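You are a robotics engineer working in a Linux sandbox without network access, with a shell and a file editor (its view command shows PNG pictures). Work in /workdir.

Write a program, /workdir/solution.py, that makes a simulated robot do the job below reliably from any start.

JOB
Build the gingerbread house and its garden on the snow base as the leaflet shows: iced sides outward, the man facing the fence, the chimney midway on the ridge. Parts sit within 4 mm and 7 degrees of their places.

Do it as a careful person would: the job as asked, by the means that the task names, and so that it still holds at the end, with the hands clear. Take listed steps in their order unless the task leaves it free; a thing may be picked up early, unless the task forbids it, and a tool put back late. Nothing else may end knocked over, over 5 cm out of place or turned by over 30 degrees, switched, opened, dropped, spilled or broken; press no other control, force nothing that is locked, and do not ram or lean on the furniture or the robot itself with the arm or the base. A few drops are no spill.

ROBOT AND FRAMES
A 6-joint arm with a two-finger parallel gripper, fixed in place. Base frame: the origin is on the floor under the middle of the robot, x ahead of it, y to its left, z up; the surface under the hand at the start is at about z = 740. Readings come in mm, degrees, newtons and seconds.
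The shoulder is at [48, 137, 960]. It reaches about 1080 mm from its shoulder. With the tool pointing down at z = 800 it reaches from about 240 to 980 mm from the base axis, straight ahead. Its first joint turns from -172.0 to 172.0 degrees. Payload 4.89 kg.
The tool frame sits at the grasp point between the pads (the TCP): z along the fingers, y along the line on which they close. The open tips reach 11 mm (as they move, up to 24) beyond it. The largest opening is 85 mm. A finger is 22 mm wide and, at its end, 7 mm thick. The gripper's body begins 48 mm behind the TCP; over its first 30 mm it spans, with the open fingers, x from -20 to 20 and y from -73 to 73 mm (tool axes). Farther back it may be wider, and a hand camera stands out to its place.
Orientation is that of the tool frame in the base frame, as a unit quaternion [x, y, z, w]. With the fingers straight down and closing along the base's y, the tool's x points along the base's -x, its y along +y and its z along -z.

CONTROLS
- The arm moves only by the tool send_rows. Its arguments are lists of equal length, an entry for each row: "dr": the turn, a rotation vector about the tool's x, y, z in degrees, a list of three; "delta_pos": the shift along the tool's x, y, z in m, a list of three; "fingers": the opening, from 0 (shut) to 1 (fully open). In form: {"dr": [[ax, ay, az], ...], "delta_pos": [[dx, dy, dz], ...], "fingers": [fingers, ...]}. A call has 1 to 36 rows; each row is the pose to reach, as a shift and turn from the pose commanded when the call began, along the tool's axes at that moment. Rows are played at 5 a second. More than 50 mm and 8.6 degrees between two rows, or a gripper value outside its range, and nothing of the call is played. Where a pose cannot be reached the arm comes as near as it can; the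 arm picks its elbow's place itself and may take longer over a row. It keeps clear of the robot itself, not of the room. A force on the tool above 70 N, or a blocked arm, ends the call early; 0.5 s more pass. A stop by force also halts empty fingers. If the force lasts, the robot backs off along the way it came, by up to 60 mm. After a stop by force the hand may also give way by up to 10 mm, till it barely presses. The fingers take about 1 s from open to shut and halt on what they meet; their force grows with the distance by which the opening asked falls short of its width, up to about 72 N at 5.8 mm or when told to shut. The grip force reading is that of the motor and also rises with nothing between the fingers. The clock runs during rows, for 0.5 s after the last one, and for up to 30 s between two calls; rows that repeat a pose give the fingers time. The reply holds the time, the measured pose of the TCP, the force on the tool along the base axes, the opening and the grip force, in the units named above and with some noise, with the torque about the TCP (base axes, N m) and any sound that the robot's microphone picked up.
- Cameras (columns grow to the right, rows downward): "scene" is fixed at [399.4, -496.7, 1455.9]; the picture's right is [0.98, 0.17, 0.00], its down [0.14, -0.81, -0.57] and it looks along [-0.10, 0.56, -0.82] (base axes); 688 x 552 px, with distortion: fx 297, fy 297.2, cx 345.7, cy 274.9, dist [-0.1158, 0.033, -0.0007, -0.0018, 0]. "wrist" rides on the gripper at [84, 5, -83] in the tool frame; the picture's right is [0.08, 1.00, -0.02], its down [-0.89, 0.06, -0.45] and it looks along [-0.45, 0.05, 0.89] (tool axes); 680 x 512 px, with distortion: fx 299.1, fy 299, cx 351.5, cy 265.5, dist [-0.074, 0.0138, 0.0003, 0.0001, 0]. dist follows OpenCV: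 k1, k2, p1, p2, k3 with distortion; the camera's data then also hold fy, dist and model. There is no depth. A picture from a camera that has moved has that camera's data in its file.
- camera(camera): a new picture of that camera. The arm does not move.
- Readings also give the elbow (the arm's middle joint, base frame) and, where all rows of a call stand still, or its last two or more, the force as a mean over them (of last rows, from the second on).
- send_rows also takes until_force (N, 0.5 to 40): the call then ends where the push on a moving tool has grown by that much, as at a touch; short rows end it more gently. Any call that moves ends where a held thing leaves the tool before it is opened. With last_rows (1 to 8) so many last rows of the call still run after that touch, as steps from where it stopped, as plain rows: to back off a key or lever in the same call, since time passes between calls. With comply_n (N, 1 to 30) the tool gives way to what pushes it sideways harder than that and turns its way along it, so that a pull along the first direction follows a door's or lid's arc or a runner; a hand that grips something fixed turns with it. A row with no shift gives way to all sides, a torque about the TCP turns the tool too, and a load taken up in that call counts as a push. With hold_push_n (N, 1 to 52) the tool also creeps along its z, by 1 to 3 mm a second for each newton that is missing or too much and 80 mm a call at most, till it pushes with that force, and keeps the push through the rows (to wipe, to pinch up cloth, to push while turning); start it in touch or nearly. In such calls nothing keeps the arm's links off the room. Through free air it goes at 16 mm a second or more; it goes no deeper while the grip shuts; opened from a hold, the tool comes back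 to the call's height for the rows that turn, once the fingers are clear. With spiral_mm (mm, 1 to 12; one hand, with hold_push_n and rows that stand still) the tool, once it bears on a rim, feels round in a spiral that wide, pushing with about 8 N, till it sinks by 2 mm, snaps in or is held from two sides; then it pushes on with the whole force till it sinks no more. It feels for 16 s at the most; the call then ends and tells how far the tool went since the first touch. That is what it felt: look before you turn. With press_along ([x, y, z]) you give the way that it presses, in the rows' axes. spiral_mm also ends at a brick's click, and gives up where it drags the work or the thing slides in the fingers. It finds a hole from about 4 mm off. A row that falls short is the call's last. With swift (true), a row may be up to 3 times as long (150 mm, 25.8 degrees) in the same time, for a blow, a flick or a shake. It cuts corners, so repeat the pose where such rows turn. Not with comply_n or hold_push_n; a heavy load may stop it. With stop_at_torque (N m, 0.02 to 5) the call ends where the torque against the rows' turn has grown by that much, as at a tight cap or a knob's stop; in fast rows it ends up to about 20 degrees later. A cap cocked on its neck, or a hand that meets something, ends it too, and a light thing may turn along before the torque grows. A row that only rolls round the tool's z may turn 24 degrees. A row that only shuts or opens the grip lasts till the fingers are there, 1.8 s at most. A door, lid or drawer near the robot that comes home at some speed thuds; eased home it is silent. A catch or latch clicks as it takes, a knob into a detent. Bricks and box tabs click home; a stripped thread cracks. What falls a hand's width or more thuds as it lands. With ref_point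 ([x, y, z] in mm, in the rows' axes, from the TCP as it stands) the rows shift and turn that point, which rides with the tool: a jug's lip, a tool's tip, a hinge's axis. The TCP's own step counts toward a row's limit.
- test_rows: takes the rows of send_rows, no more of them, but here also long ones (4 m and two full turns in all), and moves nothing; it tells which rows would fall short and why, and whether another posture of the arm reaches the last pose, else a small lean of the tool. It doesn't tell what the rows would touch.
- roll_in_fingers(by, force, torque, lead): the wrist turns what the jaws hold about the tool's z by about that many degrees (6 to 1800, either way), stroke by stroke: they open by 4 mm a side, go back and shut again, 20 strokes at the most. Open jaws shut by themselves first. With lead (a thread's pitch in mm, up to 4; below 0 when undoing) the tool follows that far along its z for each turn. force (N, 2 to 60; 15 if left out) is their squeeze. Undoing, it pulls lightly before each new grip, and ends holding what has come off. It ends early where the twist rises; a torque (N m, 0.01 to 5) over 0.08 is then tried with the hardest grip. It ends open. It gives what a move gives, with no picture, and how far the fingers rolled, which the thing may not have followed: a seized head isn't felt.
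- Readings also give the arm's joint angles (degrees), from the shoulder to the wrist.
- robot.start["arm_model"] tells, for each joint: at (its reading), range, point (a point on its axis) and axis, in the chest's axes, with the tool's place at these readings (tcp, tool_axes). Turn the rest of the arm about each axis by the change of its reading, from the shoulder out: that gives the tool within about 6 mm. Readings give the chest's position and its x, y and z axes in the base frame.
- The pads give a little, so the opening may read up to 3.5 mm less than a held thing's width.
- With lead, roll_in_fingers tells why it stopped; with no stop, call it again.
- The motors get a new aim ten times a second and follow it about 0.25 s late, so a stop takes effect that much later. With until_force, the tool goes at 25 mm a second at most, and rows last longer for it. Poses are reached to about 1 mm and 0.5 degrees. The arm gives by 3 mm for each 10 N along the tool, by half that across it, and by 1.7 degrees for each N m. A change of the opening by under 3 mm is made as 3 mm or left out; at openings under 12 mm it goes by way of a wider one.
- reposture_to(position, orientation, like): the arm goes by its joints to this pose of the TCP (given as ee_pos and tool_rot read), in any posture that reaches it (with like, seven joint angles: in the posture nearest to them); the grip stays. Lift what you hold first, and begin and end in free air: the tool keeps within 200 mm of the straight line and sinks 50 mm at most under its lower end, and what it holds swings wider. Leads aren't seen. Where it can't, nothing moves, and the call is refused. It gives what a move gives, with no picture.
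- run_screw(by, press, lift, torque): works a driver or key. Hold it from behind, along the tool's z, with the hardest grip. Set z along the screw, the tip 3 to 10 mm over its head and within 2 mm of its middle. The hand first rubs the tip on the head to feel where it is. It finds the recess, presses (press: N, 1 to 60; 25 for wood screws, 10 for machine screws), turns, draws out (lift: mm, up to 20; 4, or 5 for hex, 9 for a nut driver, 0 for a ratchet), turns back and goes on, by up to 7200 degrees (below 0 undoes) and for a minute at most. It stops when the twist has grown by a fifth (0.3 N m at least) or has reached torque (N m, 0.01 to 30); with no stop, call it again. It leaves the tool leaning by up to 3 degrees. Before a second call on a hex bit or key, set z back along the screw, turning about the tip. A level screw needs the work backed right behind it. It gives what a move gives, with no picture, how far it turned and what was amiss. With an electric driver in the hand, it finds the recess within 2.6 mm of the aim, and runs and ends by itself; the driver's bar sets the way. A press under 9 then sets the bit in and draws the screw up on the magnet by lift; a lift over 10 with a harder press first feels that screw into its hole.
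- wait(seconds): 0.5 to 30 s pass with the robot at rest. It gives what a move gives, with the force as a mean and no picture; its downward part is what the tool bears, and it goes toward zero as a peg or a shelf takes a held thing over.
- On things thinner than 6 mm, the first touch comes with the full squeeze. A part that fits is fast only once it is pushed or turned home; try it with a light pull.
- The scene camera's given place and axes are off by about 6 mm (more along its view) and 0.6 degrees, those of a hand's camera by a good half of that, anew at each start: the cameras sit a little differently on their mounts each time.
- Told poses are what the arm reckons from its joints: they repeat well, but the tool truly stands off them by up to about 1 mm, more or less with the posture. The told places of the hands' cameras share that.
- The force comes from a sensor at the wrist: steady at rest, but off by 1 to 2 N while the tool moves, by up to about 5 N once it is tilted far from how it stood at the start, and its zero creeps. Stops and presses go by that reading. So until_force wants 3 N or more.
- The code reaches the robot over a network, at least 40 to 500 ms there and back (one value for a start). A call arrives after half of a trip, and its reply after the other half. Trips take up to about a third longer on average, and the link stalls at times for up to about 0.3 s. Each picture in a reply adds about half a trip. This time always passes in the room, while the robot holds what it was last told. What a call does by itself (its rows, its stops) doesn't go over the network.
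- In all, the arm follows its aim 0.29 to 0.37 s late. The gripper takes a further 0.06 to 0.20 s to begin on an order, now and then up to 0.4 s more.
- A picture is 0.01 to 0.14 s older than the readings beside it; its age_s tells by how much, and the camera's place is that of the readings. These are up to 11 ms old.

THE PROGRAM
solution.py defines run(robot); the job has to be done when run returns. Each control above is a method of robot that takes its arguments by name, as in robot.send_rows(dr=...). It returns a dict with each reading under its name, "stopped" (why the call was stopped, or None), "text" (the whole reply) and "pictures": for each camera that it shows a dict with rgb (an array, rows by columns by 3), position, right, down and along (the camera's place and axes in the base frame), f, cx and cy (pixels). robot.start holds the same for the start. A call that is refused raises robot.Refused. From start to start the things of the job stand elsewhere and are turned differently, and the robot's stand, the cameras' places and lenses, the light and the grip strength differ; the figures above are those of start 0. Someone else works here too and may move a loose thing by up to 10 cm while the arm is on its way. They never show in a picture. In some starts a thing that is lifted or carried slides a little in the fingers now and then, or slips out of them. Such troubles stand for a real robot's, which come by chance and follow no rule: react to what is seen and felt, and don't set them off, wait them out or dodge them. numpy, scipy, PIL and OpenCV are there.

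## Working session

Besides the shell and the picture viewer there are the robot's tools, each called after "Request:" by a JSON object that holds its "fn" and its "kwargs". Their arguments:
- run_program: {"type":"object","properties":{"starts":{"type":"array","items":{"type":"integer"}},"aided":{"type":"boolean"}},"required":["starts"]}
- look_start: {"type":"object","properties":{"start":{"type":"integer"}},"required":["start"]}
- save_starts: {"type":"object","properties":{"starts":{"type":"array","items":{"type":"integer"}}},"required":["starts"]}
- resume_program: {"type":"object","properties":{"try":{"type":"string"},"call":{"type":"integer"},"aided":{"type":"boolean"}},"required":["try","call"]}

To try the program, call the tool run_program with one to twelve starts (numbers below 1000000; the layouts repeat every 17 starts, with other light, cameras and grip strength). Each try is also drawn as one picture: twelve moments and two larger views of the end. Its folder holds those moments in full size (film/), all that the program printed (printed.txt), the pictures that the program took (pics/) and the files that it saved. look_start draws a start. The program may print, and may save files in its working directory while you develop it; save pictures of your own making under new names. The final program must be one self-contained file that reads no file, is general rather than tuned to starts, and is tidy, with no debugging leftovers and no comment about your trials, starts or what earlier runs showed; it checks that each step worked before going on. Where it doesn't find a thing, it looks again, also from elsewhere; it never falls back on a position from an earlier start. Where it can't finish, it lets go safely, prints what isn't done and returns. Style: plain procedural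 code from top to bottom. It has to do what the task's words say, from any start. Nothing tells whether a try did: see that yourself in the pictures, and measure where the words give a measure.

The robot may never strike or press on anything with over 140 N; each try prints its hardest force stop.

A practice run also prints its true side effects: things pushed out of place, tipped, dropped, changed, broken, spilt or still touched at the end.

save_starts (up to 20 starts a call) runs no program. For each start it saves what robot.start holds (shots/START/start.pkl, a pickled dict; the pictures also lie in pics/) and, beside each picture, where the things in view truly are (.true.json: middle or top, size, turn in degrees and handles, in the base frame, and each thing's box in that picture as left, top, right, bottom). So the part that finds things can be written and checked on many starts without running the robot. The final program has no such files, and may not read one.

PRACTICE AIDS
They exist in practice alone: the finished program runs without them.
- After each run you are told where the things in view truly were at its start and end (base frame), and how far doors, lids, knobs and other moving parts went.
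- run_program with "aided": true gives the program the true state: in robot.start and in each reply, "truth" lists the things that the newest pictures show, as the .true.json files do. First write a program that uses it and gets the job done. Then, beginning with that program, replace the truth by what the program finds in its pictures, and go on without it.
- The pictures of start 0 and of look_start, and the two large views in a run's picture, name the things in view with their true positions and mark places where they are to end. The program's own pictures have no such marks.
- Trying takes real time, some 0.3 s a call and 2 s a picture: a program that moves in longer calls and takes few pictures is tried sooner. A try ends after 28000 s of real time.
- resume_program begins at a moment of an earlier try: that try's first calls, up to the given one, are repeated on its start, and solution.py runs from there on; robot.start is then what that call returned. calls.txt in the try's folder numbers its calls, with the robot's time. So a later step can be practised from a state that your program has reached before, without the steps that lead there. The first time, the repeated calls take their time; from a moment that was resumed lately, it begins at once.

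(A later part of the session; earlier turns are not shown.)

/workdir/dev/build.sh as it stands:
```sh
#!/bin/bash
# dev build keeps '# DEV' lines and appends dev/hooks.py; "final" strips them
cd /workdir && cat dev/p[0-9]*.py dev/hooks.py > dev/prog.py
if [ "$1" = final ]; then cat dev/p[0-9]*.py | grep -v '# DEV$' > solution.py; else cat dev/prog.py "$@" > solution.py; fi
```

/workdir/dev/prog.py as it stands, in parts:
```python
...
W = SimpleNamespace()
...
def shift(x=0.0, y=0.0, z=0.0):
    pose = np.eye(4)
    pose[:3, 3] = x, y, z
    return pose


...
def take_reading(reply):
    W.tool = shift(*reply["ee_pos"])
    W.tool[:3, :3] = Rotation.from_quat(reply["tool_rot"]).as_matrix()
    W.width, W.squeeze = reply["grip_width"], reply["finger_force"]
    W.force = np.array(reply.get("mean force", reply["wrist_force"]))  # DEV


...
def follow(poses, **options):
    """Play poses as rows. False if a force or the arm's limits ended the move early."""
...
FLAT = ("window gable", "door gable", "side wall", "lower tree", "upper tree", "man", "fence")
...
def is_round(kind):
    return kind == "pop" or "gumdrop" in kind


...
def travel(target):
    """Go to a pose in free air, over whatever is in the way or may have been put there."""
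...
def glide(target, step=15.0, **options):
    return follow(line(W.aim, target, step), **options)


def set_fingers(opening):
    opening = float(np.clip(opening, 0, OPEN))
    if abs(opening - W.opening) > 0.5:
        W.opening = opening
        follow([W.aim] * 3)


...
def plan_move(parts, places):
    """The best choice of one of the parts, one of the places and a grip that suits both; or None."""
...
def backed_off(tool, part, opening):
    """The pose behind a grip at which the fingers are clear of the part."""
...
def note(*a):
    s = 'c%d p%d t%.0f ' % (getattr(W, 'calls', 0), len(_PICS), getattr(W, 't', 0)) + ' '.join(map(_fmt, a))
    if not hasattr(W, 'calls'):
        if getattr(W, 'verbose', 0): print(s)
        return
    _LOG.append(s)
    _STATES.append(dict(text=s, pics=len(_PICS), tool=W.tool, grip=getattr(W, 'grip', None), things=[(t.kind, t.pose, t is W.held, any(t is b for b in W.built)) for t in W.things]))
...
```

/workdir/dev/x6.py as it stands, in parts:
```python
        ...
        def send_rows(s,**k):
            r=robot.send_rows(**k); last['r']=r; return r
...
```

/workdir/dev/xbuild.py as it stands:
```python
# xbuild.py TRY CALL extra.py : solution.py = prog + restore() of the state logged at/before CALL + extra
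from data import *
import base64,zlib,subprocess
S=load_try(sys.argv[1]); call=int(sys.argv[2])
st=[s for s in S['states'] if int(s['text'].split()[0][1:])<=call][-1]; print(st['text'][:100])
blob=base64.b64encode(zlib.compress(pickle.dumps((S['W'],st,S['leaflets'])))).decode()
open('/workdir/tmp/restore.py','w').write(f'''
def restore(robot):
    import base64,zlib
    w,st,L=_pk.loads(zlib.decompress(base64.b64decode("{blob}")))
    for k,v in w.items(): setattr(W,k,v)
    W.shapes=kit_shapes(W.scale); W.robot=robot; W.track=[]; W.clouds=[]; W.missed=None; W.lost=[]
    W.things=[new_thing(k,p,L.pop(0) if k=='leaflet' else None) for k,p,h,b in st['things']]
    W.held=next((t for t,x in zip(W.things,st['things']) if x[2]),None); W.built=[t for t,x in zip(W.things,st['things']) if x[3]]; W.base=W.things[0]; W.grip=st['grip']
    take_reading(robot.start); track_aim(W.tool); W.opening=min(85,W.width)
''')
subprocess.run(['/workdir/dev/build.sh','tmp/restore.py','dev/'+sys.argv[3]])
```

```bash
cd /workdir
grep -m2 -n " == " runs/018_start221/log.txt | cut -c1-80
cat > dev/x12.py <<'E'
def _run(robot):
    restore(robot)
    def fing(vals):
        W.opening=vals[-1]; n=len(vals)
        r=robot.send_rows(dr=[[0,0,0]]*n,delta_pos=[[0,0,0]]*n,fingers=[v/85 for v in vals]); take_reading(r); return r
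    r=fing([0]*3); note('shut',r['grip_width'],r['finger_force']); fing([25])
    by={t.kind:t for t in W.things}
    for kind in ('side wall','lower tree'):
        part=by[kind]
        plan=plan_move([part],[part.pose])
        g=plan.start@plan.grip; w=plan.width; set_fingers(w+12)
        ready=backed_off(g,part,w+12); travel(ready); glide(g,until_force=6)
        for off in (0,2):
            for s in (0.5,1.0,1.4,1.8,2.3,2.8):
                out=''
                for k in range(6):
                    if off: glide(g@shift(y=off*(-1)**k))
                    t0=W.t; r=fing([w-s]*3); out+=' %.1f/%.1f/%.1f'%(r['grip_width'],r['finger_force'],r['t']-t0); fing([w+12]*1)
                note(kind,w,off,s,out)
        glide(ready)
E
cd dev && c=$(grep -m1 " == " ../runs/018_start221/log.txt | cut -d' ' -f1 | tr -d c) && echo $c && python xbuild.py 018_start221 $c x12.py
```

```text
16:c75 p37 t174 == window gable 5.52 [6.8 0.0 80.0] [13.3 27.2 -62.3] [29.8 3.6 
28:c102 p46 t234 == side wall 3.52 [6.0 0.0 35.2] [7.8 12.8 -58.6] [-1.7 14.9 -9
75
c75 p37 t174 == window gable 5.52 [6.8 0.0 80.0] [13.3 27.2 -62.3] [29.8 3.6 -6.2]
```

Request:
{"fn": "resume_program", "kwargs": {"try": "018_start221", "call": 75, "aided": true}}

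```text
start 221: the program ran to its end; ended at 736 s after 371 calls; force stops 0; side effects: none; picture: runs/022_start221/film.png
truly, at the start (base frame, mm): snow base middle [649.0, 362.0, 749.0], turned -162.0 degrees; window gable middle [747.0, 691.0, 799.0], turned 96.0 degrees; door gable middle [782.0, 694.0, 799.0], turned 96.0 degrees; side wall middle [712.0, 687.0, 776.0], turned 96.0 degrees; roof panel middle [487.0, 642.0, 751.0], turned -72.0 degrees; lower tree half middle [826.0, 166.0, 777.0], turned 93.0 degrees; upper tree half middle [831.0, 83.0, 776.0], turned -87.0 degrees; biscuit fence middle [756.0, 162.0, 764.0], turned 93.0 degrees; cake pop middle [760.0, -21.0, 748.0], turned -115.0 degrees; side wall middle [677.0, 684.0, 776.0], turned 96.0 degrees; roof panel middle [609.0, 110.0, 751.0], turned -73.0 degrees; lower tree half middle [791.0, 164.0, 777.0], turned 93.0 degrees; upper tree half middle [796.0, 81.0, 776.0], turned -87.0 degrees; biscuit fence middle [720.0, 160.0, 764.0], turned 93.0 degrees; cake pop middle [559.0, -102.0, 748.0], turned -122.0 degrees; gingerbread man middle [760.0, 79.0, 778.0], turned 93.0 degrees
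truly, at the end (base frame, mm): snow base middle [649.0, 362.0, 749.0], turned -162.0 degrees; window gable middle [747.0, 691.0, 799.0], turned 96.0 degrees; door gable middle [782.0, 695.0, 799.0], turned 96.0 degrees; side wall middle [712.0, 687.0, 776.0], turned 96.0 degrees; roof panel middle [487.0, 642.0, 751.0], turned -72.0 degrees; lower tree half middle [825.0, 167.0, 777.0], turned 93.0 degrees; upper tree half middle [831.0, 84.0, 776.0], turned -87.0 degrees; biscuit fence middle [756.0, 162.0, 764.0], turned 93.0 degrees; cake pop middle [760.0, -21.0, 748.0], turned -115.0 degrees; side wall middle [677.0, 684.0, 776.0], turned 96.0 degrees; roof panel middle [609.0, 110.0, 751.0], turned -73.0 degrees; lower tree half middle [795.0, 165.0, 777.0], turned 93.0 degrees; upper tree half middle [796.0, 82.0, 776.0], turned -87.0 degrees; biscuit fence middle [721.0, 160.0, 764.0], turned 93.0 degrees; cake pop middle [559.0, -102.0, 748.0], turned -122.0 degrees; gingerbread man middle [761.0, 79.0, 778.0], turned 93.0 degrees
real 724 cpu 5 troubles 0
```

```bash
cd /workdir && cat runs/022*/log.txt | cut -c1-300
```

```text
c1 p0 t176 shut 0.00 19.50
c18 p0 t212 side wall 6.48 0 0.50  6.3/1.2/1.8 6.9/0.1/1.5 6.3/1.2/1.7 6.9/0.1/1.6 6.3/1.5/1.8 6.9/0.1/1.5
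c30 p0 t230 side wall 6.48 0 1.00  6.3/2.5/1.7 6.3/3.8/1.6 6.3/0.7/1.8 6.3/2.6/1.7 6.3/0.2/1.7 6.3/2.6/1.8
c42 p0 t248 side wall 6.48 0 1.40  6.3/3.0/1.8 6.3/4.6/1.7 6.3/4.0/1.8 6.3/4.2/1.6 6.3/4.6/1.8 6.3/4.4/1.5
c54 p0 t266 side wall 6.48 0 1.80  6.3/4.5/1.7 6.3/4.2/1.8 6.3/4.7/1.8 6.3/4.3/1.7 6.3/4.7/1.6 6.3/4.2/1.8
c66 p0 t286 side wall 6.48 0 2.30  6.0/21.8/1.5 5.7/22.5/2.2 5.7/22.5/1.6 5.7/22.8/1.8 5.7/22.6/2.4 5.7/22.2/2.4
c78 p0 t304 side wall 6.48 0 2.80  5.7/21.9/1.9 6.0/22.3/1.6 6.0/22.9/2.0 5.7/22.6/1.9 6.0/22.9/1.6 5.7/22.5/2.0
c96 p0 t328 side wall 6.48 2 0.50  6.3/0.5/1.8 6.3/0.1/1.8 6.0/1.8/1.7 6.3/0.5/1.7 6.3/0.0/1.7 6.0/2.9/1.6
c114 p0 t353 side wall 6.48 2 1.00  6.3/0.6/1.8 6.3/0.1/1.8 6.3/2.4/1.6 6.3/0.1/2.0 6.3/1.2/2.3 6.3/0.3/1.7
c132 p0 t377 side wall 6.48 2 1.40  6.0/2.6/1.7 6.0/20.4/2.0 6.0/20.9/2.0 6.0/20.8/2.0 6.0/20.6/1.6 6.0/20.8/1.6
c150 p0 t401 side wall 6.48 2 1.80  6.0/4.2/1.7 6.0/4.5/1.5 6.0/4.5/1.7 6.0/4.6/1.8 6.0/4.2/1.8 6.0/3.9/1.8
c168 p0 t426 side wall 6.48 2 2.30  6.0/22.1/1.8 6.0/22.6/1.8 6.0/22.6/1.8 5.7/22.2/1.8 6.0/22.3/2.2 6.0/22.7/1.7
c186 p0 t450 side wall 6.48 2 2.80  6.0/22.2/1.9 6.0/20.8/1.9 5.7/22.0/1.8 5.7/22.8/1.8 5.7/22.4/2.0 5.7/22.2/1.6
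c202 p0 t480 lower tree 5.56 0 0.50  6.0/0.0/1.7 6.0/0.0/1.8 5.7/0.0/1.6 5.7/0.0/1.8 5.7/0.1/1.7 5.1/4.0/2.0
c214 p0 t497 lower tree 5.56 0 1.00  5.1/3.9/1.6 5.1/3.5/1.8 5.1/3.9/1.5 5.1/3.7/1.6 5.1/3.9/1.6 5.1/3.7/1.8
c226 p0 t517 lower tree 5.56 0 1.40  3.9/21.1/2.1 3.9/21.4/1.6 3.9/20.7/1.8 3.9/20.9/2.4 3.9/21.2/2.1 3.9/20.7/2.2
c238 p0 t536 lower tree 5.56 0 1.80  3.9/21.0/2.0 3.9/21.1/1.9 3.9/20.9/2.0 3.9/21.0/1.6 3.9/21.6/2.0 3.9/21.3/1.9
c250 p0 t555 lower tree 5.56 0 2.30  3.9/21.6/1.6 3.9/21.3/1.8 3.9/21.0/2.0 3.9/20.5/1.9 3.9/20.9/2.0 3.9/21.3/2.0
c262 p0 t576 lower tree 5.56 0 2.80  3.9/21.1/2.4 3.9/21.4/2.1 3.9/21.8/2.1 3.9/21.0/1.6 3.9/21.1/2.2 3.9/20.6/2.1
c280 p0 t600 lower tree 5.56 2 0.50  6.0/0.1/1.8 3.9/19.5/2.2 6.0/0.1/1.8 6.0/0.1/1.5 6.0/0.0/1.7 6.0/0.1/1.8
c298 p0 t632 lower tree 5.56 2 1.00  4.5/2.8/6.2 4.5/2.5/1.6 4.5/3.0/1.6 4.5/2.2/1.6 4.5/2.7/6.2 4.5/2.2/1.5
c316 p0 t658 lower tree 5.56 2 1.40  3.9/20.9/2.2 3.9/21.0/2.4 3.9/21.3/2.3 3.9/21.5/2.3 3.9/21.5/2.1 3.9/21.5/1.7
c334 p0 t683 lower tree 5.56 2 1.80  3.9/21.8/1.9 3.9/21.2/1.7 3.9/21.4/2.0 3.9/21.0/1.8 3.9/21.1/2.0 3.9/20.8/2.0
c352 p0 t708 lower tree 5.56 2 2.30  3.9/20.5/1.8 3.9/21.2/1.5 3.9/20.4/1.5 3.9/21.0/1.7 3.9/20.8/2.0 3.9/21.5/2.0
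c370 p0 t735 lower tree 5.56 2 2.80  3.9/21.4/2.5 3.9/21.0/2.2 3.9/20.6/2.1 3.9/20.6/2.1 3.9/21.1/2.3 3.9/21.1/2.2
```

```bash
cd /workdir
cat > dev/x12.py <<'E'
def _run(robot):
    restore(robot)
    def fing(vals):
        W.opening=vals[-1]; n=len(vals)
        r=robot.send_rows(dr=[[0,0,0]]*n,delta_pos=[[0,0,0]]*n,fingers=[v/85 for v in vals]); take_reading(r); return r
    r=fing([0]*3); note('shut',r['grip_width'],r['finger_force']); fing([25])
    by={t.kind:t for t in W.things}
    for kind in ('side wall','lower tree'):
        part=by[kind]
        plan=plan_move([part],[part.pose])
        g=plan.start@plan.grip; w=plan.width; set_fingers(w+12)
        ready=backed_off(g,part,w+12); travel(ready); glide(g,until_force=6)
        for seq in ((4.6,4.0,3.5,3.0,2.5,2.0),(4.6,3.0,4.6,3.6),(4.6,2.2,4.0,5.0)):
            out=''
            for a in seq:
                t0=W.t; r=fing([a]*3); out+=' %.1f>%.1f/%.1f/%.1f'%(a,r['grip_width'],r['finger_force'],r['t']-t0)
            note(kind,'seq',out); fing([w+12])
        for off in (0,2):
            for a in (6.0,5.4,5.0,4.7,4.4,4.0,3.5):
                out=''
                for k in range(4):
                    if off: glide(g@shift(y=off*(-1)**k))
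                    t0=W.t; r=fing([a]*3); out+=' %.1f/%.1f'%(r['grip_width'],r['finger_force']); fing([w+(8,12,18,10)[k]]*1)
                note(kind,w,off,a,out)
        glide(ready)
E
cd dev && c=$(grep -m1 " == " ../runs/018_start226/log.txt | cut -d' ' -f1 | tr -d c) && echo $c && python xbuild.py 018_start226 $c x12.py
```

```text
68
c68 p35 t153 == window gable 3.93 [-6.5 0.0 85.6] [5.5 14.0 112.8] [-5.2 -14.1 -69.4]
```

Request:
{"fn": "resume_program", "kwargs": {"try": "018_start226", "call": 68, "aided": true}}

```text
start 226: the program ran to its end; ended at 648 s after 325 calls; force stops 0; side effects: the hand isn't clear of house trunk0; picture: runs/023_start226/film.png
truly, at the start (base frame, mm): snow base middle [686.0, 308.0, 751.0], turned -93.0 degrees; window gable middle [746.0, 598.0, 808.0], turned -83.0 degrees; door gable middle [786.0, 603.0, 808.0], turned -83.0 degrees; side wall middle [706.0, 594.0, 782.0], turned 97.0 degrees; roof panel middle [658.0, 741.0, 753.0], turned 174.0 degrees; lower tree half middle [782.0, 88.0, 783.0], turned 86.0 degrees; upper tree half middle [774.0, -6.0, 782.0], turned -94.0 degrees; biscuit fence middle [702.0, 94.0, 769.0], turned 86.0 degrees; cake pop middle [737.0, -124.0, 749.0], turned -120.0 degrees; side wall middle [667.0, 589.0, 782.0], turned 97.0 degrees; roof panel middle [463.0, 71.0, 753.0], turned -15.0 degrees; lower tree half middle [742.0, 91.0, 783.0], turned 85.0 degrees; upper tree half middle [735.0, -3.0, 782.0], turned -94.0 degrees; biscuit fence middle [662.0, 97.0, 769.0], turned 86.0 degrees; cake pop middle [810.0, 23.0, 757.0], turned 63.0 degrees; gingerbread man middle [695.0, 0.0, 784.0], turned 86.0 degrees
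truly, at the end (base frame, mm): snow base middle [686.0, 308.0, 751.0], turned -93.0 degrees; window gable middle [746.0, 599.0, 808.0], turned -83.0 degrees; door gable middle [786.0, 604.0, 808.0], turned -83.0 degrees; side wall middle [707.0, 593.0, 782.0], turned 97.0 degrees; roof panel middle [658.0, 741.0, 753.0], turned 174.0 degrees; lower tree half middle [780.0, 88.0, 783.0], turned 86.0 degrees; upper tree half middle [774.0, -7.0, 782.0], turned -94.0 degrees; biscuit fence middle [701.0, 94.0, 769.0], turned 86.0 degrees; cake pop middle [737.0, -124.0, 749.0], turned -120.0 degrees; side wall middle [666.0, 589.0, 782.0], turned 97.0 degrees; roof panel middle [463.0, 71.0, 753.0], turned -15.0 degrees; lower tree half middle [741.0, 91.0, 783.0], turned 86.0 degrees; upper tree half middle [734.0, -3.0, 782.0], turned -94.0 degrees; biscuit fence middle [661.0, 98.0, 769.0], turned 86.0 degrees; cake pop middle [810.0, 24.0, 757.0], turned 62.0 degrees; gingerbread man middle [694.0, 0.0, 784.0], turned 86.0 degrees
real 606 cpu 5 troubles 0
```

```bash
cd /workdir && cat runs/023*/log.txt | cut -d' ' -f4- | cut -c1-300
```

```text
shut 0.00 27.00
side wall seq  4.6>6.8/9.2/1.7 4.0>5.6/31.3/1.4 3.5>5.6/31.3/1.4 3.0>5.6/30.7/1.4 2.5>5.6/31.2/1.4 2.0>5.6/31.6/1.4
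side wall seq  4.6>5.6/6.2/1.9 3.0>5.3/34.4/1.5 4.6>5.3/34.6/1.5 3.6>5.3/34.0/1.4
side wall seq  4.6>5.3/6.2/1.8 2.2>5.3/34.3/1.6 4.0>5.3/34.3/1.4 5.0>5.9/0.0/2.3
side wall 7.39 0 6.00  5.9/0.1 5.9/0.1 5.9/0.1 5.6/0.1
side wall 7.39 0 5.40  5.6/0.6 5.9/0.0 5.9/0.1 5.9/0.0
side wall 7.39 0 5.00  5.9/0.0 5.9/0.1 5.9/0.1 5.6/0.8
side wall 7.39 0 4.70  5.3/5.5 5.3/6.0 5.3/5.7 5.3/5.4
side wall 7.39 0 4.40  5.3/5.7 5.3/5.6 5.3/6.2 5.3/6.3
side wall 7.39 0 4.00  5.3/6.1 5.3/6.2 5.3/6.0 5.3/5.7
side wall 7.39 0 3.50  5.3/34.3 5.3/34.4 5.3/34.7 5.3/34.6
side wall 7.39 2 6.00  5.9/0.0 5.9/0.0 5.9/0.0 5.9/0.0
side wall 7.39 2 5.40  5.6/4.7 5.9/0.1 5.9/0.1 5.9/0.1
side wall 7.39 2 5.00  5.3/5.2 5.9/0.1 5.9/0.1 5.3/5.8
side wall 7.39 2 4.70  5.3/5.8 5.3/6.0 5.3/5.8 5.3/6.8
side wall 7.39 2 4.40  5.3/6.3 5.3/6.4 5.3/5.7 5.3/6.1
side wall 7.39 2 4.00  5.3/6.2 5.3/5.7 5.3/6.7 5.3/5.6
side wall 7.39 2 3.50  5.3/33.9 5.3/34.0 5.3/34.4 5.3/34.7
lower tree seq  4.6>5.9/7.6/1.6 4.0>5.9/6.9/1.4 3.5>5.3/35.0/1.4 3.0>5.3/35.4/1.4 2.5>5.3/35.1/1.4 2.0>5.3/35.2/1.4
lower tree seq  4.6>5.6/5.9/1.8 3.0>5.3/35.5/1.6 4.6>5.3/34.8/1.5 3.6>5.3/34.7/1.4
lower tree seq  4.6>5.6/6.3/1.8 2.2>5.3/34.9/1.8 4.0>5.3/34.9/1.4 5.0>5.9/0.1/2.1
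lower tree 6.33 0 6.00  5.9/0.1 5.9/0.0 5.9/0.1 5.9/0.1
lower tree 6.33 0 5.40  6.5/0.0 5.6/3.5 5.9/0.0 5.9/0.1
lower tree 6.33 0 5.00  5.6/5.8 5.9/0.0 5.9/0.1 5.6/5.8
lower tree 6.33 0 4.70  5.6/6.6 5.6/5.8 5.6/6.8 5.6/6.4
lower tree 6.33 0 4.40  5.6/6.3 5.6/6.5 5.6/6.7 5.6/6.4
lower tree 6.33 0 4.00  5.6/6.5 5.6/7.0 5.6/6.3 5.6/6.3
lower tree 6.33 0 3.50  5.3/34.9 5.3/34.9 5.3/35.7 5.3/35.5
lower tree 6.33 2 6.00  5.9/0.1 5.9/0.0 5.9/0.1 6.5/0.0
lower tree 6.33 2 5.40  5.6/3.7 5.9/0.6 5.9/0.0 5.6/4.2
lower tree 6.33 2 5.00  5.3/33.9 5.3/33.7 5.3/34.0 5.3/34.4
lower tree 6.33 2 4.70  5.6/6.8 5.6/6.4 5.6/6.5 5.6/6.7
lower tree 6.33 2 4.40  5.6/6.3 5.6/6.0 5.6/6.4 5.6/6.6
lower tree 6.33 2 4.00  5.6/6.2 5.6/6.2 5.6/6.6 5.6/6.3
lower tree 6.33 2 3.50  5.3/35.4 5.3/35.0 5.3/34.9 5.3/34.5
```

```bash
cd /workdir
grep -h "placed side" runs/018_start2{15,26,23}/log.txt | cut -c1-120
cat > dev/x13.py <<'E'
def _run(robot):
    restore(robot)
    def fing(vals):
        W.opening=vals[-1]; n=len(vals)
        r=robot.send_rows(dr=[[0,0,0]]*n,delta_pos=[[0,0,0]]*n,fingers=[v/85 for v in vals]); take_reading(r); return r
    r=fing([0]*3); note('shut',r['grip_width'],r['finger_force']); fing([25])
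    by={t.kind:t for t in W.things}
    for kind in ('side wall','door gable','lower tree','red gumdrop','pop'):
        part=by[kind]
        plan=plan_move([part],[part.pose])
        g=plan.start@plan.grip; w=plan.width; set_fingers(w+12)
        if is_round(kind): g=shift(z=1.5)@g
        ready=backed_off(g,part,w+12); travel(ready); glide(g,until_force=6)
        for step in (0.5,1,2):
            if is_round(kind):
                for s in (0.5,0.9,1.3,1.7,2.1,2.5):
                    fing([w+4]); fing([w-s]*3); note(kind,s,W.width,W.squeeze)
                    if W.squeeze>1.2: break
            else: fing([4.55]*3)
            f0=W.force; out='%.1f/%.1f:'%(W.width,W.squeeze)
            if step==0.5:
                for d in range(1,4 if is_round(kind) else 9):
                    follow([shift(z=-d)@g]*3); out+=' %.1f'%(W.force-f0)[2]
            else:
                glide(shift(z=6)@g); follow([W.aim]*2); ok=glide(shift(z=-4 if is_round(kind) else -8)@g,step,until_force=3.5); out+=' %s %.1f %.1f'%(ok,W.tool[2,3]-g[2,3],(W.force-f0)[2])
            note(kind,step,out,W.width,W.squeeze); fing([w+12]); glide(g)
        glide(ready)
E
cd dev && python xbuild.py 018_start226 68 x13.py
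```

```text
c121 p53 t251 placed side wall True 3.13 T[-0.5 -0.1 0.0]/0
c140 p58 t281 placed side wall True 2.50 T[1.5 -0.2 0.1]/0
c106 p45 t226 placed side wall True 2.85 T[-1.0 -0.6 0.4]/-0
c125 p50 t260 placed side wall True 1.29 T[0.7 0.9 0.5]/-0
c103 p43 t230 placed side wall True 1.19 T[0.1 -0.3 -0.8]/0
c122 p48 t264 placed side wall True 1.29 T[-0.6 1.0 -0.9]/0
c68 p35 t153 == window gable 3.93 [-6.5 0.0 85.6] [5.5 14.0 112.8] [-5.2 -14.1 -69.4]
```

Request:
{"fn": "resume_program", "kwargs": {"try": "018_start226", "call": 68, "aided": true}}

```text
start 226: the program ran to its end; ended at 441 s after 173 calls; force stops 0; side effects: none; picture: runs/024_start226/film.png
truly, at the start (base frame, mm): snow base middle [686.0, 308.0, 751.0], turned -93.0 degrees; window gable middle [746.0, 598.0, 808.0], turned -83.0 degrees; door gable middle [786.0, 603.0, 808.0], turned -83.0 degrees; side wall middle [706.0, 594.0, 782.0], turned 97.0 degrees; roof panel middle [658.0, 741.0, 753.0], turned 174.0 degrees; lower tree half middle [782.0, 88.0, 783.0], turned 86.0 degrees; upper tree half middle [774.0, -6.0, 782.0], turned -94.0 degrees; biscuit fence middle [702.0, 94.0, 769.0], turned 86.0 degrees; cake pop middle [737.0, -124.0, 749.0], turned -120.0 degrees; side wall middle [667.0, 589.0, 782.0], turned 97.0 degrees; roof panel middle [463.0, 71.0, 753.0], turned -15.0 degrees; lower tree half middle [742.0, 91.0, 783.0], turned 85.0 degrees; upper tree half middle [735.0, -3.0, 782.0], turned -94.0 degrees; biscuit fence middle [662.0, 97.0, 769.0], turned 86.0 degrees; cake pop middle [810.0, 23.0, 757.0], turned 63.0 degrees; gingerbread man middle [695.0, 0.0, 784.0], turned 86.0 degrees
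truly, at the end (base frame, mm): snow base middle [686.0, 308.0, 751.0], turned -93.0 degrees; lower tree half middle [781.0, 89.0, 783.0], turned 85.0 degrees; upper tree half middle [774.0, -6.0, 782.0], turned -94.0 degrees; biscuit fence middle [701.0, 94.0, 769.0], turned 86.0 degrees; cake pop middle [737.0, -124.0, 749.0], turned -120.0 degrees; roof panel middle [463.0, 71.0, 753.0], turned -15.0 degrees; lower tree half middle [745.0, 91.0, 783.0], turned 86.0 degrees; upper tree half middle [734.0, -3.0, 782.0], turned -94.0 degrees; biscuit fence middle [662.0, 97.0, 769.0], turned 86.0 degrees; cake pop middle [806.0, 26.0, 757.0], turned 60.0 degrees; gingerbread man middle [694.0, 0.0, 784.0], turned 86.0 degrees; biscuit chimney middle [394.0, 685.0, 763.0], turned -42.0 degrees; red gumdrop middle [429.0, 360.0, 754.0], turned -44.0 degrees; yellow gumdrop middle [607.0, -166.0, 754.0], turned 53.0 degrees; purple gumdrop middle [413.0, -87.0, 754.0], turned -161.0 degrees; figure rack middle [718.0, 45.0, 749.0], turned -94.0 degrees
real 314 cpu 8 troubles 0
```

```bash
cd /workdir && ls -d runs/02*; cat $(ls -d runs/02* | tail -1)/log.txt | cut -d' ' -f4- | cut -c1-200
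```

```text
runs/020_start224
runs/021_start224
runs/022_start221
runs/023_start226
runs/024_start226
shut 0.00 26.80
side wall 0.50 6.8/9.3: -0.0 2.5 4.5 11.8 20.5 28.3 29.7 28.1 7.10 10.70
side wall 1 5.6/28.9: False -4.7 0.3 5.60 28.50
side wall 2 5.9/6.7: False 0.3 0.7 5.90 6.90
door gable 0.50 7.1/9.9: 2.1 4.0 8.6 15.1 22.2 29.2 30.2 29.4 7.10 11.20
door gable 1 6.8/27.4: True -8.0 -3.5 6.80 27.50
door gable 2 7.1/9.7: False 0.3 1.4 7.10 9.60
lower tree 0.50 5.3/34.0: -0.1 2.4 4.4 12.0 21.9 31.7 45.0 58.1 5.30 33.70
lower tree 1 5.3/33.5: True -8.0 -25.3 5.30 33.90
lower tree 2 5.3/6.6: False 0.2 0.9 5.30 5.80
red gumdrop 0.50 16.40 0.60
red gumdrop 0.90 16.40 0.50
red gumdrop 1.30 16.10 1.40
red gumdrop 0.50 16.1/1.4: 2.2 4.4 4.7 16.10 1.70
red gumdrop 0.50 16.70 0.00
red gumdrop 0.90 16.10 0.50
red gumdrop 1.30 16.40 0.60
red gumdrop 1.70 16.10 1.80
red gumdrop 1 16.1/1.8: False -2.5 0.0 16.10 2.60
red gumdrop 0.50 16.70 0.00
red gumdrop 0.90 16.10 1.10
red gumdrop 1.30 16.40 0.50
red gumdrop 1.70 16.10 2.30
red gumdrop 2 16.1/2.3: False -0.0 -0.0 16.10 1.70
pop 0.50 22.90 0.70
pop 0.90 22.30 0.80
pop 1.30 21.10 2.70
pop 0.50 21.1/2.7: 0.5 2.4 4.9 21.10 2.20
pop 0.50 22.90 0.30
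pop 0.90 22.90 0.10
pop 1.30 22.30 1.20
pop 1.70 22.00 1.10
REPLY stopped in row 3: the held thing left the tool; the commanded pose is  {} [0.5 1.2 0.9]
pop 2.10 21.10 0.00
pop 2.50 21.10 1.20
pop 1 21.1/1.2: True -2.9 2.7 20.80 1.50
pop 0.50 22.90 0.00
pop 0.90 22.00 0.00
pop 1.30 22.00 0.60
pop 1.70 21.70 0.40
pop 2.10 21.70 0.70
pop 2.50 21.10 1.50
pop 2 21.1/1.5: False -1.6 0.6 21.10 1.10
```

```bash
cd /workdir
cat > dev/x14.py <<'E'
def _run(robot):
    restore(robot); rng=np.random.default_rng(1)
    def fing(vals,dy=0):
        W.opening=vals[-1]; n=len(vals)
        r=robot.send_rows(dr=[[0,0,0]]*n,delta_pos=[[0,dy/1000,0]]*n,fingers=[v/85 for v in vals]); take_reading(r); W.aim=W.aim@shift(y=dy); return r
    for part in [t for t in W.things if t.kind in FLAT]:
        plan=plan_move([part],[part.pose])
        if not plan: continue
        g=plan.start@plan.grip; w=plan.width; set_fingers(w+12)
        ready=backed_off(g,part,w+12); travel(ready); glide(g,until_force=6); y=0
        for k in range(30):
            a=rng.uniform(4.4,6.2); p=rng.uniform(a+3.2,12) if k%2 else rng.uniform(12,22); y2=rng.uniform(-1,1) if k%3==0 else y
            b=fing([p]*2,y2-y); t0=W.t; r=fing([a]*2); note('D',part.kind.replace(' ','_'),w,y2-y,p,b['grip_width'],a,r['grip_width'],r['finger_force'],r['t']-t0); y=y2
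        fing([w+12]); glide(ready)
E
cd dev && python xbuild.py 018_start221 75 x14.py
```

```text
c75 p37 t174 == window gable 5.52 [6.8 0.0 80.0] [13.3 27.2 -62.3] [29.8 3.6 -6.2]
```

Request:
{"fn": "resume_program", "kwargs": {"try": "018_start221", "call": 75, "aided": true}}

```text
start 221: the program ran to its end; ended at 1245 s after 707 calls; force stops 0; side effects: the hand isn't clear of house crown0; picture: runs/025_start221/film.png
truly, at the start (base frame, mm): snow base middle [649.0, 362.0, 749.0], turned -162.0 degrees; window gable middle [747.0, 691.0, 799.0], turned 96.0 degrees; door gable middle [782.0, 694.0, 799.0], turned 96.0 degrees; side wall middle [712.0, 687.0, 776.0], turned 96.0 degrees; roof panel middle [487.0, 642.0, 751.0], turned -72.0 degrees; lower tree half middle [826.0, 166.0, 777.0], turned 93.0 degrees; upper tree half middle [831.0, 83.0, 776.0], turned -87.0 degrees; biscuit fence middle [756.0, 162.0, 764.0], turned 93.0 degrees; cake pop middle [760.0, -21.0, 748.0], turned -115.0 degrees; side wall middle [677.0, 684.0, 776.0], turned 96.0 degrees; roof panel middle [609.0, 110.0, 751.0], turned -73.0 degrees; lower tree half middle [791.0, 164.0, 777.0], turned 93.0 degrees; upper tree half middle [796.0, 81.0, 776.0], turned -87.0 degrees; biscuit fence middle [720.0, 160.0, 764.0], turned 93.0 degrees; cake pop middle [559.0, -102.0, 748.0], turned -122.0 degrees; gingerbread man middle [760.0, 79.0, 778.0], turned 93.0 degrees
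truly, at the end (base frame, mm): snow base middle [649.0, 362.0, 749.0], turned -162.0 degrees; window gable middle [746.0, 690.0, 799.0], turned 96.0 degrees; door gable middle [781.0, 694.0, 799.0], turned 96.0 degrees; side wall middle [712.0, 687.0, 776.0], turned 96.0 degrees; roof panel middle [487.0, 642.0, 751.0], turned -72.0 degrees; lower tree half middle [825.0, 166.0, 777.0], turned 93.0 degrees; upper tree half middle [830.0, 83.0, 776.0], turned -86.0 degrees; biscuit fence middle [755.0, 162.0, 764.0], turned 94.0 degrees; cake pop middle [760.0, -21.0, 748.0], turned -115.0 degrees; side wall middle [676.0, 683.0, 776.0], turned 96.0 degrees; roof panel middle [609.0, 110.0, 751.0], turned -73.0 degrees; lower tree half middle [791.0, 164.0, 777.0], turned 93.0 degrees; upper tree half middle [795.0, 81.0, 776.0], turned -87.0 degrees; biscuit fence middle [720.0, 160.0, 764.0], turned 94.0 degrees; cake pop middle [559.0, -102.0, 748.0], turned -122.0 degrees; gingerbread man middle [760.0, 79.0, 778.0], turned 94.0 degrees
real 1125 cpu 8 troubles 0
```

```bash
cd /workdir && cat > dev/t24.py <<'E'
import sys,glob,numpy as np,cv2
R=[l.split()[4:] for l in open(glob.glob(f'/workdir/runs/{sys.argv[1]}*')[0]+'/log.txt') if ' D ' in l]
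D=np.array([r[1:] for r in R],float)  # w dy p before a width force dt
im=np.full((900,1400,3),255,np.uint8)
def panel(i,j,x,y,xr,yr,c,title):
    x0,y0=50+j*460,20+i*440
    cv2.rectangle(im,(x0,y0),(x0+400,y0+390),(0,0,0)); cv2.putText(im,title,(x0+5,y0+15),0,0.45,(0,0,0))
    for t in np.linspace(*xr,5): cv2.putText(im,'%.1f'%t,(int(x0+400*(t-xr[0])/(xr[1]-xr[0]))-10,y0+405),0,0.4,(0,0,0))
    for t in np.linspace(*yr,5): cv2.putText(im,'%.1f'%t,(x0-35,int(y0+390-390*(t-yr[0])/(yr[1]-yr[0]))),0,0.4,(0,0,0))
    for a,b,k in zip(x,y,c): cv2.circle(im,(int(x0+400*(a-xr[0])/(xr[1]-xr[0])),int(y0+390-390*(b-yr[0])/(yr[1]-yr[0]))),3,(0,0,255) if k else (255,0,0),-1)
for i,m in enumerate((D[:,0]>D[:,0].mean(),D[:,0]<D[:,0].mean())):
    d=D[m]; top=D[:,6].max(); F=np.minimum(d[:,6],top*0.4)
    panel(i,0,d[:,4],F,(4.3,6.3),(0,top*.45),d[:,2]<12,'force vs asked (red: from <12)')
    panel(i,1,d[:,4],d[:,3],(4.3,6.3),(7,23),d[:,6]>top*.6,'before vs asked (red FULL)')
    panel(i,2,d[:,4],d[:,5]+np.random.uniform(-.08,.08,len(d)),(4.3,6.3),(3.5,7.5),d[:,6]>0.5,'width vs asked (red: force)')
cv2.imwrite('/workdir/tmp/a.png',im); print(len(D),(D[:,6]>D[:,6].max()*.6).sum())
E
python dev/t24.py 025
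```

```text
330 48
```

View /workdir/tmp/a.png

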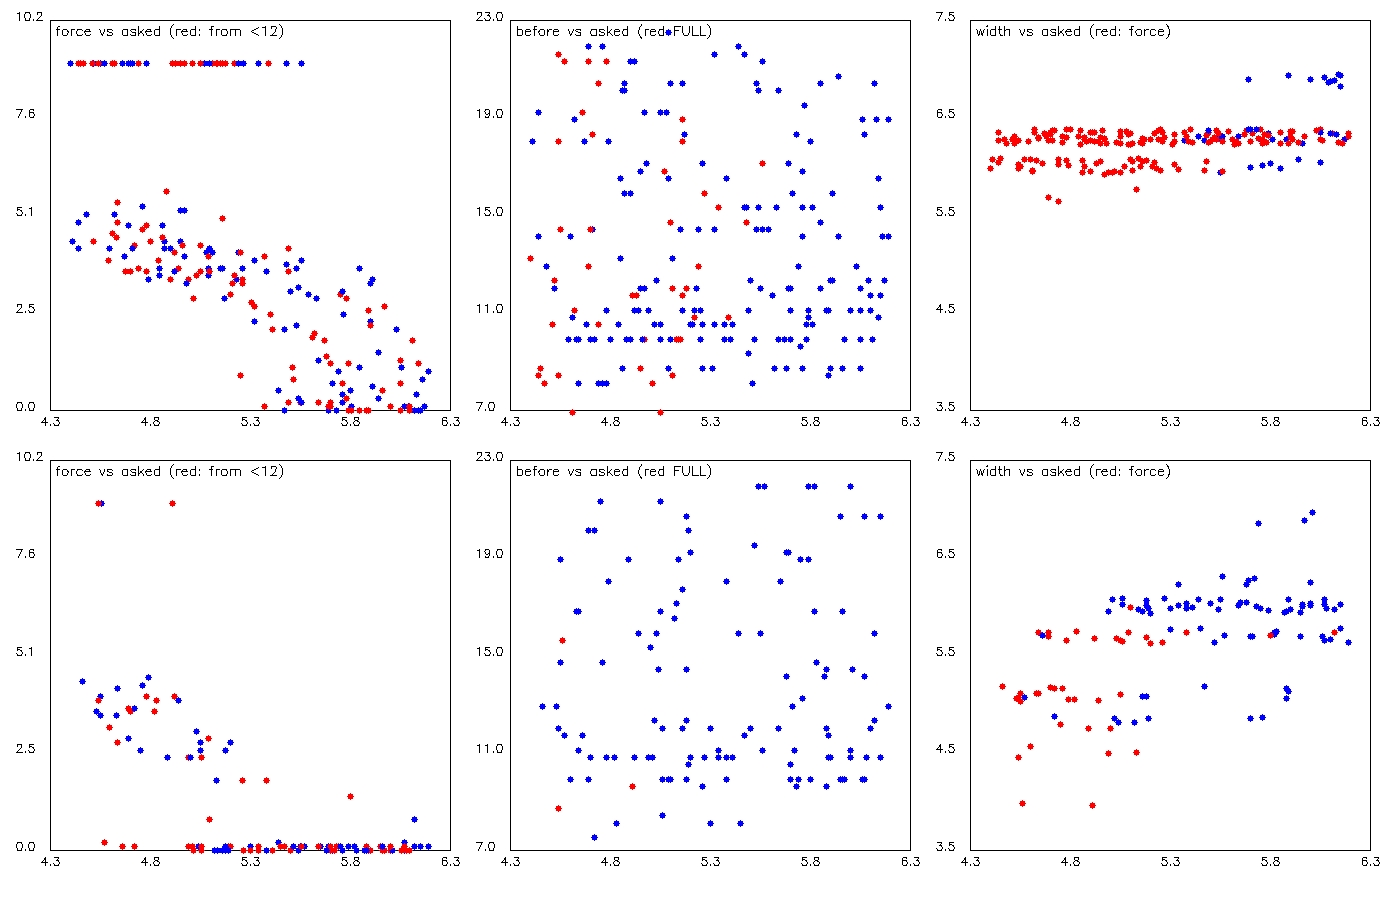

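```bash
cd /workdir
python - <<'E'
import numpy as np
R=[l.split()[4:] for l in open('/workdir/runs/025_start221/log.txt') if ' D ' in l]
for i in range(0,330,30):
    d=np.array([r[1:] for r in R[i:i+30]],float); d=d[d[:,4]<5.6]; d=d[np.argsort(d[:,4])]
    print(R[i][0][:6],' '.join('%.2f%s%s%.0f'%(x[4],'o' if abs(x[1])>.01 else '','>%.1f:'%x[5],x[6]) for x in d))
D=np.array([r[1:] for r in R],float); F=D[:,6]>12
print('dt full',np.sort(D[F,7])[::5],'other',np.sort(D[~F&(D[:,6]>2),7])[::12])
b=D[D[:,2]<12]; b=b[np.argsort(b[:,2])]; print(' '.join('%.1f>%.1f'%(x[2],x[3]) for x in b[::3]))
E
```

```text
side_w 4.41>6.0:4 4.61>6.0:5 4.69o>5.7:22 4.74>5.7:22 4.74>6.0:4 4.79>6.0:3 4.87>6.0:4 4.90o>6.0:3 4.95o>6.0:4 4.99>6.0:3 5.13>5.7:21 5.14o>6.0:21 5.16>6.3:4 5.23>6.0:3 5.25>6.0:1 5.32o>6.3:2 5.32>6.0:3 5.37>6.3:0 5.47o>6.3:0 5.55>6.0:0
side_w 4.44>6.3:4 4.59>6.3:4 4.60o>6.0:4 4.63>6.0:4 4.67o>6.3:4 4.70>6.3:4 4.72o>6.3:4 4.86o>6.0:5 4.86>6.0:4 4.87>6.3:4 4.97>6.0:22 4.97>6.3:4 5.02o>6.0:3 5.08o>6.3:4 5.16>6.3:5 5.16>6.0:21 5.18>6.0:20 5.21>6.0:3 5.22o>6.0:22 5.44>6.3:0 5.47>6.0:2 5.54>6.3:0 5.59>6.3:3
window 4.45>6.0:22 4.54o>6.0:22 4.62o>6.3:5 4.64>6.3:5 4.76o>6.3:5 4.78o>6.0:21 4.80>6.3:4 4.87>6.3:4 4.93>6.0:21 4.95>6.3:5 5.05>6.3:4 5.05>6.3:4 5.07o>6.0:21 5.09>6.3:4 5.10>6.3:4 5.11>6.0:22 5.11>6.0:21 5.31o>6.3:3 5.34>6.0:21 5.48>6.3:4 5.49o>6.3:4 5.49o>6.3:4
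door_g 4.54o>6.0:22 4.55>6.0:22 4.57o>6.0:22 4.61>6.0:22 4.64>6.3:5 4.66o>6.0:22 4.68>6.3:4 4.69>6.3:5 4.71>6.3:4 4.74o>6.0:22 4.88o>6.3:6 4.97>6.3:5 5.01>6.0:22 5.05>6.0:22 5.09>6.3:4 5.10>6.0:22 5.15o>6.0:22 5.17o>6.3:3 5.37o>6.3:4 5.48>6.0:21 5.49>6.3:0 5.50>6.3:3
fence 4.48>6.3:5 4.51>6.3:22 4.52>6.3:4 4.52>6.3:22 4.54o>6.3:21 4.69>6.3:22 4.70>6.3:22 4.78>6.3:4 4.78>6.3:5 4.84o>6.3:4 4.85>6.3:4 4.91>6.3:22 5.16>6.3:21 5.24o>6.3:21 5.26>6.3:4 5.39o>6.3:21 5.41>6.3:2 5.51>6.3:1 5.53>6.3:4 5.56o>6.3:0
fence 4.47o>6.3:22 4.62>6.3:22 4.71>6.3:22 4.85>6.3:4 4.90o>6.3:4 4.92o>6.3:4 4.94>6.3:4 4.95>6.3:22 4.98o>6.3:3 5.03>6.3:4 5.09o>6.3:4 5.20>6.3:3 5.24>6.3:4 5.26o>6.3:3 5.26>6.3:3 5.27>6.3:21 5.38>6.3:4 5.52o>6.3:1 5.54>6.3:3 5.56>6.3:4
man 4.40>6.0:23 4.44o>6.0:22 4.44>6.3:5 4.76>6.3:5 4.90>6.3:4 4.92o>6.3:4 4.96>6.3:4 5.05o>6.3:4 5.10o>6.3:4 5.11>6.3:4 5.15>6.3:4 5.16>6.0:21 5.22>6.3:4 5.25>6.3:4 5.32>6.3:4 5.40o>6.3:2 5.53>6.3:2 5.56o>6.0:20
lower_ 4.55o>5.1:4 4.56>3.9:21 4.57>5.1:0 4.64o>5.1:3 4.70>5.1:4 4.72>4.8:0 4.99o>4.5:2 4.99>6.0:0 5.04>4.8:0 5.05o>5.7:3 5.13o>4.5:2 5.14>6.0:0 5.16>5.1:0 5.16>6.0:0 5.19o>4.8:0 5.41>6.0:0
lower_ 4.53o>5.1:4 4.55>5.1:4 4.63>5.1:4 4.69>5.7:4 4.72>5.1:4 4.76>5.1:4 4.78o>5.7:4 4.83>5.7:4 5.01o>6.0:0 5.03>5.7:3 5.05>5.1:3 5.06o>6.0:0 5.06o>6.0:0 5.09>5.7:3 5.10>6.0:1 5.18>6.0:0 5.18>5.7:3 5.27>6.0:0 5.30o>6.0:0 5.34>6.3:0 5.38o>5.7:2 5.50>6.0:0 5.54>6.0:0
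upper_ 4.64o>5.7:4 4.69>5.7:3 4.79o>5.1:4 4.82>5.1:4 4.91>3.9:21 4.92>5.7:4 5.02>4.8:0 5.06>5.7:2 5.18>6.0:0 5.18>5.1:0 5.19>6.0:0 5.20>6.0:0 5.20>5.7:3 5.26>5.7:2 5.30o>5.7:0 5.34>6.0:0 5.38>6.0:0 5.44o>6.0:0 5.55>6.0:0 5.57o>5.7:0
upper_ 4.46>5.1:4 4.54>5.1:4 4.54>4.5:21 4.60o>4.5:3 4.66>5.7:0 4.75>4.8:3 4.89>4.8:2 4.94o>5.1:4 5.00>4.8:2 5.12>4.8:0 5.38>6.0:0 5.45>5.7:0 5.47>5.1:0 5.52o>5.7:0 5.56>6.3:0
dt full [1.1 1.4 1.4 1.4 1.6 1.6 1.8 1.8 1.9 2. ] other [1.2 1.3 1.4 1.4 1.4 1.4 1.5 1.5 1.6 1.6 1.8 1.9]
8.0>8.1 8.2>7.5 8.3>8.7 8.4>8.1 8.6>6.9 8.8>8.7 8.9>8.1 9.0>9.6 9.2>8.7 9.2>9.9 9.3>9.9 9.4>9.9 9.4>9.9 9.5>8.7 9.5>9.9 9.6>9.9 9.6>9.9 9.7>9.9 9.8>8.7 10.0>9.6 10.0>9.9 10.0>9.9 10.1>10.5 10.2>9.9 10.2>9.9 10.3>9.9 10.3>9.9 10.4>9.9 10.4>9.9 10.5>10.8 10.5>11.1 10.6>9.9 10.6>10.8 10.7>10.5 10.7>10.5 10.9>10.8 11.0>10.8 11.1>11.1 11.1>11.1 11.2>10.8 11.2>10.8 11.3>10.8 11.4>11.1 11.4>11.7 11.4>10.8 11.5>12.0 11.5>11.7 11.5>11.7 11.5>12.0 11.6>12.0 11.7>11.7 11.8>11.1 11.8>12.0 11.9>12.0 11.9>12.0
```

```bash
cd /workdir && python - <<'E'
import numpy as np
R=[l.split()[4:] for l in open('/workdir/runs/025_start221/log.txt') if ' D ' in l]
D=np.array([r[1:] for r in R],float)
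for i in (210,240,270):
    print(' | '.join('%.2f>%.1f %.2f>%.1f%s'%(x[2],x[3],x[4],x[5],'' if x[6]<.5 else '*%.0f'%x[6]) for x in D[i:i+30]));print()
for i in (90,):
    print(' | '.join('%.2f>%.1f %.2f%s'%(x[2],x[3],x[4],'*%.1f'%x[6]) for x in D[i:i+30]));print()
E
```

```text
20.83>21.3 5.05>5.7*3 | 11.25>10.8 5.41>6.0 | 20.73>20.7 6.07>6.0 | 11.13>11.1 4.64>5.1*3 | 12.26>12.0 5.16>6.0 | 10.97>10.8 4.70>5.1*4 | 15.13>14.7 4.55>5.1*4 | 10.04>9.9 5.74>6.9 | 15.70>15.6 4.56>3.9*21 | 10.92>10.8 4.99>4.5*2 | 17.39>18.0 5.65>6.0 | 11.25>10.8 6.00>6.0 | 16.85>17.1 5.13>4.5*2 | 9.56>9.9 5.97>6.9 | 17.35>17.7 5.16>5.1 | 10.55>10.5 5.19>4.8 | 18.87>18.9 5.14>6.0 | 10.50>10.8 4.99>6.0 | 13.31>12.9 5.71>5.7 | 11.91>12.0 6.10>5.7 | 12.43>12.9 6.19>5.7 | 11.81>11.7 5.89>5.1 | 18.76>19.2 5.69>6.3 | 10.68>10.5 5.70>4.8 | 17.02>16.8 5.82>5.7 | 11.61>11.7 4.57>5.1 | 13.77>13.2 5.76>4.8 | 9.96>9.6 5.88>5.1 | 14.14>14.4 5.04>4.8 | 8.21>7.5 4.72>4.8

12.69>12.9 4.53>5.1*4 | 10.60>10.8 5.90>6.0 | 17.25>16.8 4.63>5.1*4 | 10.28>9.9 5.38>5.7*2 | 20.71>20.7 5.18>6.0 | 10.16>9.9 5.09>5.7*3 | 14.33>14.1 6.07>6.0 | 11.25>10.8 5.27>6.0 | 17.42>16.8 5.05>5.1*3 | 11.50>12.0 5.06>6.0 | 21.81>21.9 5.54>6.0 | 11.48>11.1 5.72>6.3 | 14.72>14.4 6.01>6.9 | 10.14>9.9 5.10>6.0*1 | 20.21>20.1 4.72>5.1*4 | 10.82>10.8 5.01>6.0 | 15.84>15.9 5.03>5.7*3 | 8.17>8.1 4.83>5.7*4 | 21.50>21.9 5.79>6.0 | 9.32>9.9 4.69>5.7*4 | 18.50>18.9 4.55>5.1*4 | 10.37>9.9 5.06>6.0 | 21.22>20.7 5.95>6.0 | 10.89>10.8 6.08>6.0 | 12.38>12.0 5.30>6.0 | 11.50>11.1 5.34>6.3 | 12.04>12.3 5.18>5.7*3 | 11.04>10.8 4.78>5.7*4 | 14.86>14.7 4.76>5.1*4 | 11.46>12.0 5.50>6.0

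17.99>18.0 4.79>5.1*4 | 10.49>10.8 5.20>6.0 | 14.17>14.1 5.87>6.0 | 8.84>8.1 5.30>5.7 | 21.99>21.9 5.82>5.7 | 9.51>9.6 5.26>5.7*2 | 15.72>15.9 5.44>6.0 | 11.31>10.8 5.34>6.0 | 21.78>21.9 6.00>6.0 | 9.20>8.4 5.06>5.7*2 | 20.07>20.1 5.19>6.0 | 11.40>10.8 4.82>5.1*4 | 14.01>14.1 5.68>6.0 | 11.80>12.0 5.88>6.0 | 20.22>20.1 4.69>5.7*3 | 9.73>9.9 5.80>5.7*1 | 15.62>15.9 6.12>6.0 | 10.91>10.8 4.92>5.7*4 | 16.83>16.8 4.64>5.7*4 | 10.64>10.8 5.38>6.0 | 16.32>15.9 5.55>6.0 | 11.54>11.1 6.00>6.3 | 19.30>19.2 5.20>5.7*3 | 9.39>9.9 5.18>6.0 | 21.46>21.9 5.57>5.7 | 9.00>9.6 4.91>3.9*21 | 19.05>18.9 5.79>6.0 | 9.57>9.9 5.95>5.7 | 14.73>14.4 5.18>5.1 | 11.98>12.3 5.02>4.8

21.63>21.6 4.54*22.0 | 10.58>10.8 5.79*1.2 | 12.34>12.3 5.50*3.1 | 10.68>10.5 4.74*21.9 | 21.52>21.9 4.69*4.8 | 9.98>10.5 4.68*3.6 | 19.17>19.2 4.66*22.1 | 8.03>8.1 4.64*4.9 | 13.92>14.4 4.71*4.2 | 10.12>10.5 5.37*4.0 | 19.97>20.4 6.12*0.0 | 11.51>11.7 5.61*1.9 | 12.23>12.3 6.09*0.1 | 8.60>6.9 5.05*21.5 | 14.60>14.7 5.48*21.1 | 9.21>9.9 4.88*5.7 | 18.51>18.3 5.73*0.0 | 8.80>9.3 5.49*0.2 | 18.85>18.3 5.17*2.9 | 8.37>8.7 5.09*4.0 | 14.16>14.4 4.55*21.9 | 10.04>9.9 5.15*21.6 | 12.21>12.0 4.97*5.2 | 9.27>8.4 5.89*2.6 | 21.63>21.3 4.57*21.7 | 8.71>8.1 5.01*21.5 | 15.39>14.7 5.10*21.5 | 10.36>9.9 5.97*2.7 | 18.22>18.3 6.07*0.1 | 8.28>6.9 4.61*21.7
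```

```bash
cd /workdir
cat > dev/x15.py <<'E'
def _run(robot):
    restore(robot); rng=np.random.default_rng(1)
    def fing(vals,dy=0,dz=0):
        W.opening=vals[-1]; n=len(vals)
        r=robot.send_rows(dr=[[0,0,0]]*n,delta_pos=[[0,dy/1000,dz/1000]]*n,fingers=[v/85 for v in vals]); take_reading(r); W.aim=W.aim@shift(0,dy,dz); return r
    for part in [t for t in W.things if t.kind in FLAT or is_round(t.kind)]:
        plan=plan_move([part],[part.pose])
        if not plan: continue
        g=plan.start@plan.grip; w=plan.width; set_fingers(w+12)
        ready=backed_off(g,part,w+12); travel(ready); glide(g,until_force=6); y=0; out=''
        if is_round(part.kind):
            for s in (0.6,1.0,1.0,1.4,1.4,1.4,1.8,1.8,1.8):
                fing([w+rng.uniform(6,7)]*2,0,-1); r=fing([w-s]+[w-.4]*3,0,1); out+=' %.1f>%.1f/%.1f'%(s,r['grip_width'],r['finger_force'])
        else:
          for k in range(16 if 'tree' in part.kind else 8):
            p=rng.uniform(12,13.5); y2=rng.uniform(-1.2,1.2) if k%2==0 else y
            b=fing([p]*2,y2-y,-1); r=fing([4.85]+[5.5]*3,0,1); out+=' %.1f/%.0f'%(r['grip_width'],r['finger_force']); y=y2
        note(part.kind,w,out)
        fing([w+12]); glide(ready)
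E
cd dev && python xbuild.py 018_start221 75 x15.py
```

```text
c75 p37 t174 == window gable 5.52 [6.8 0.0 80.0] [13.3 27.2 -62.3] [29.8 3.6 -6.2]
```

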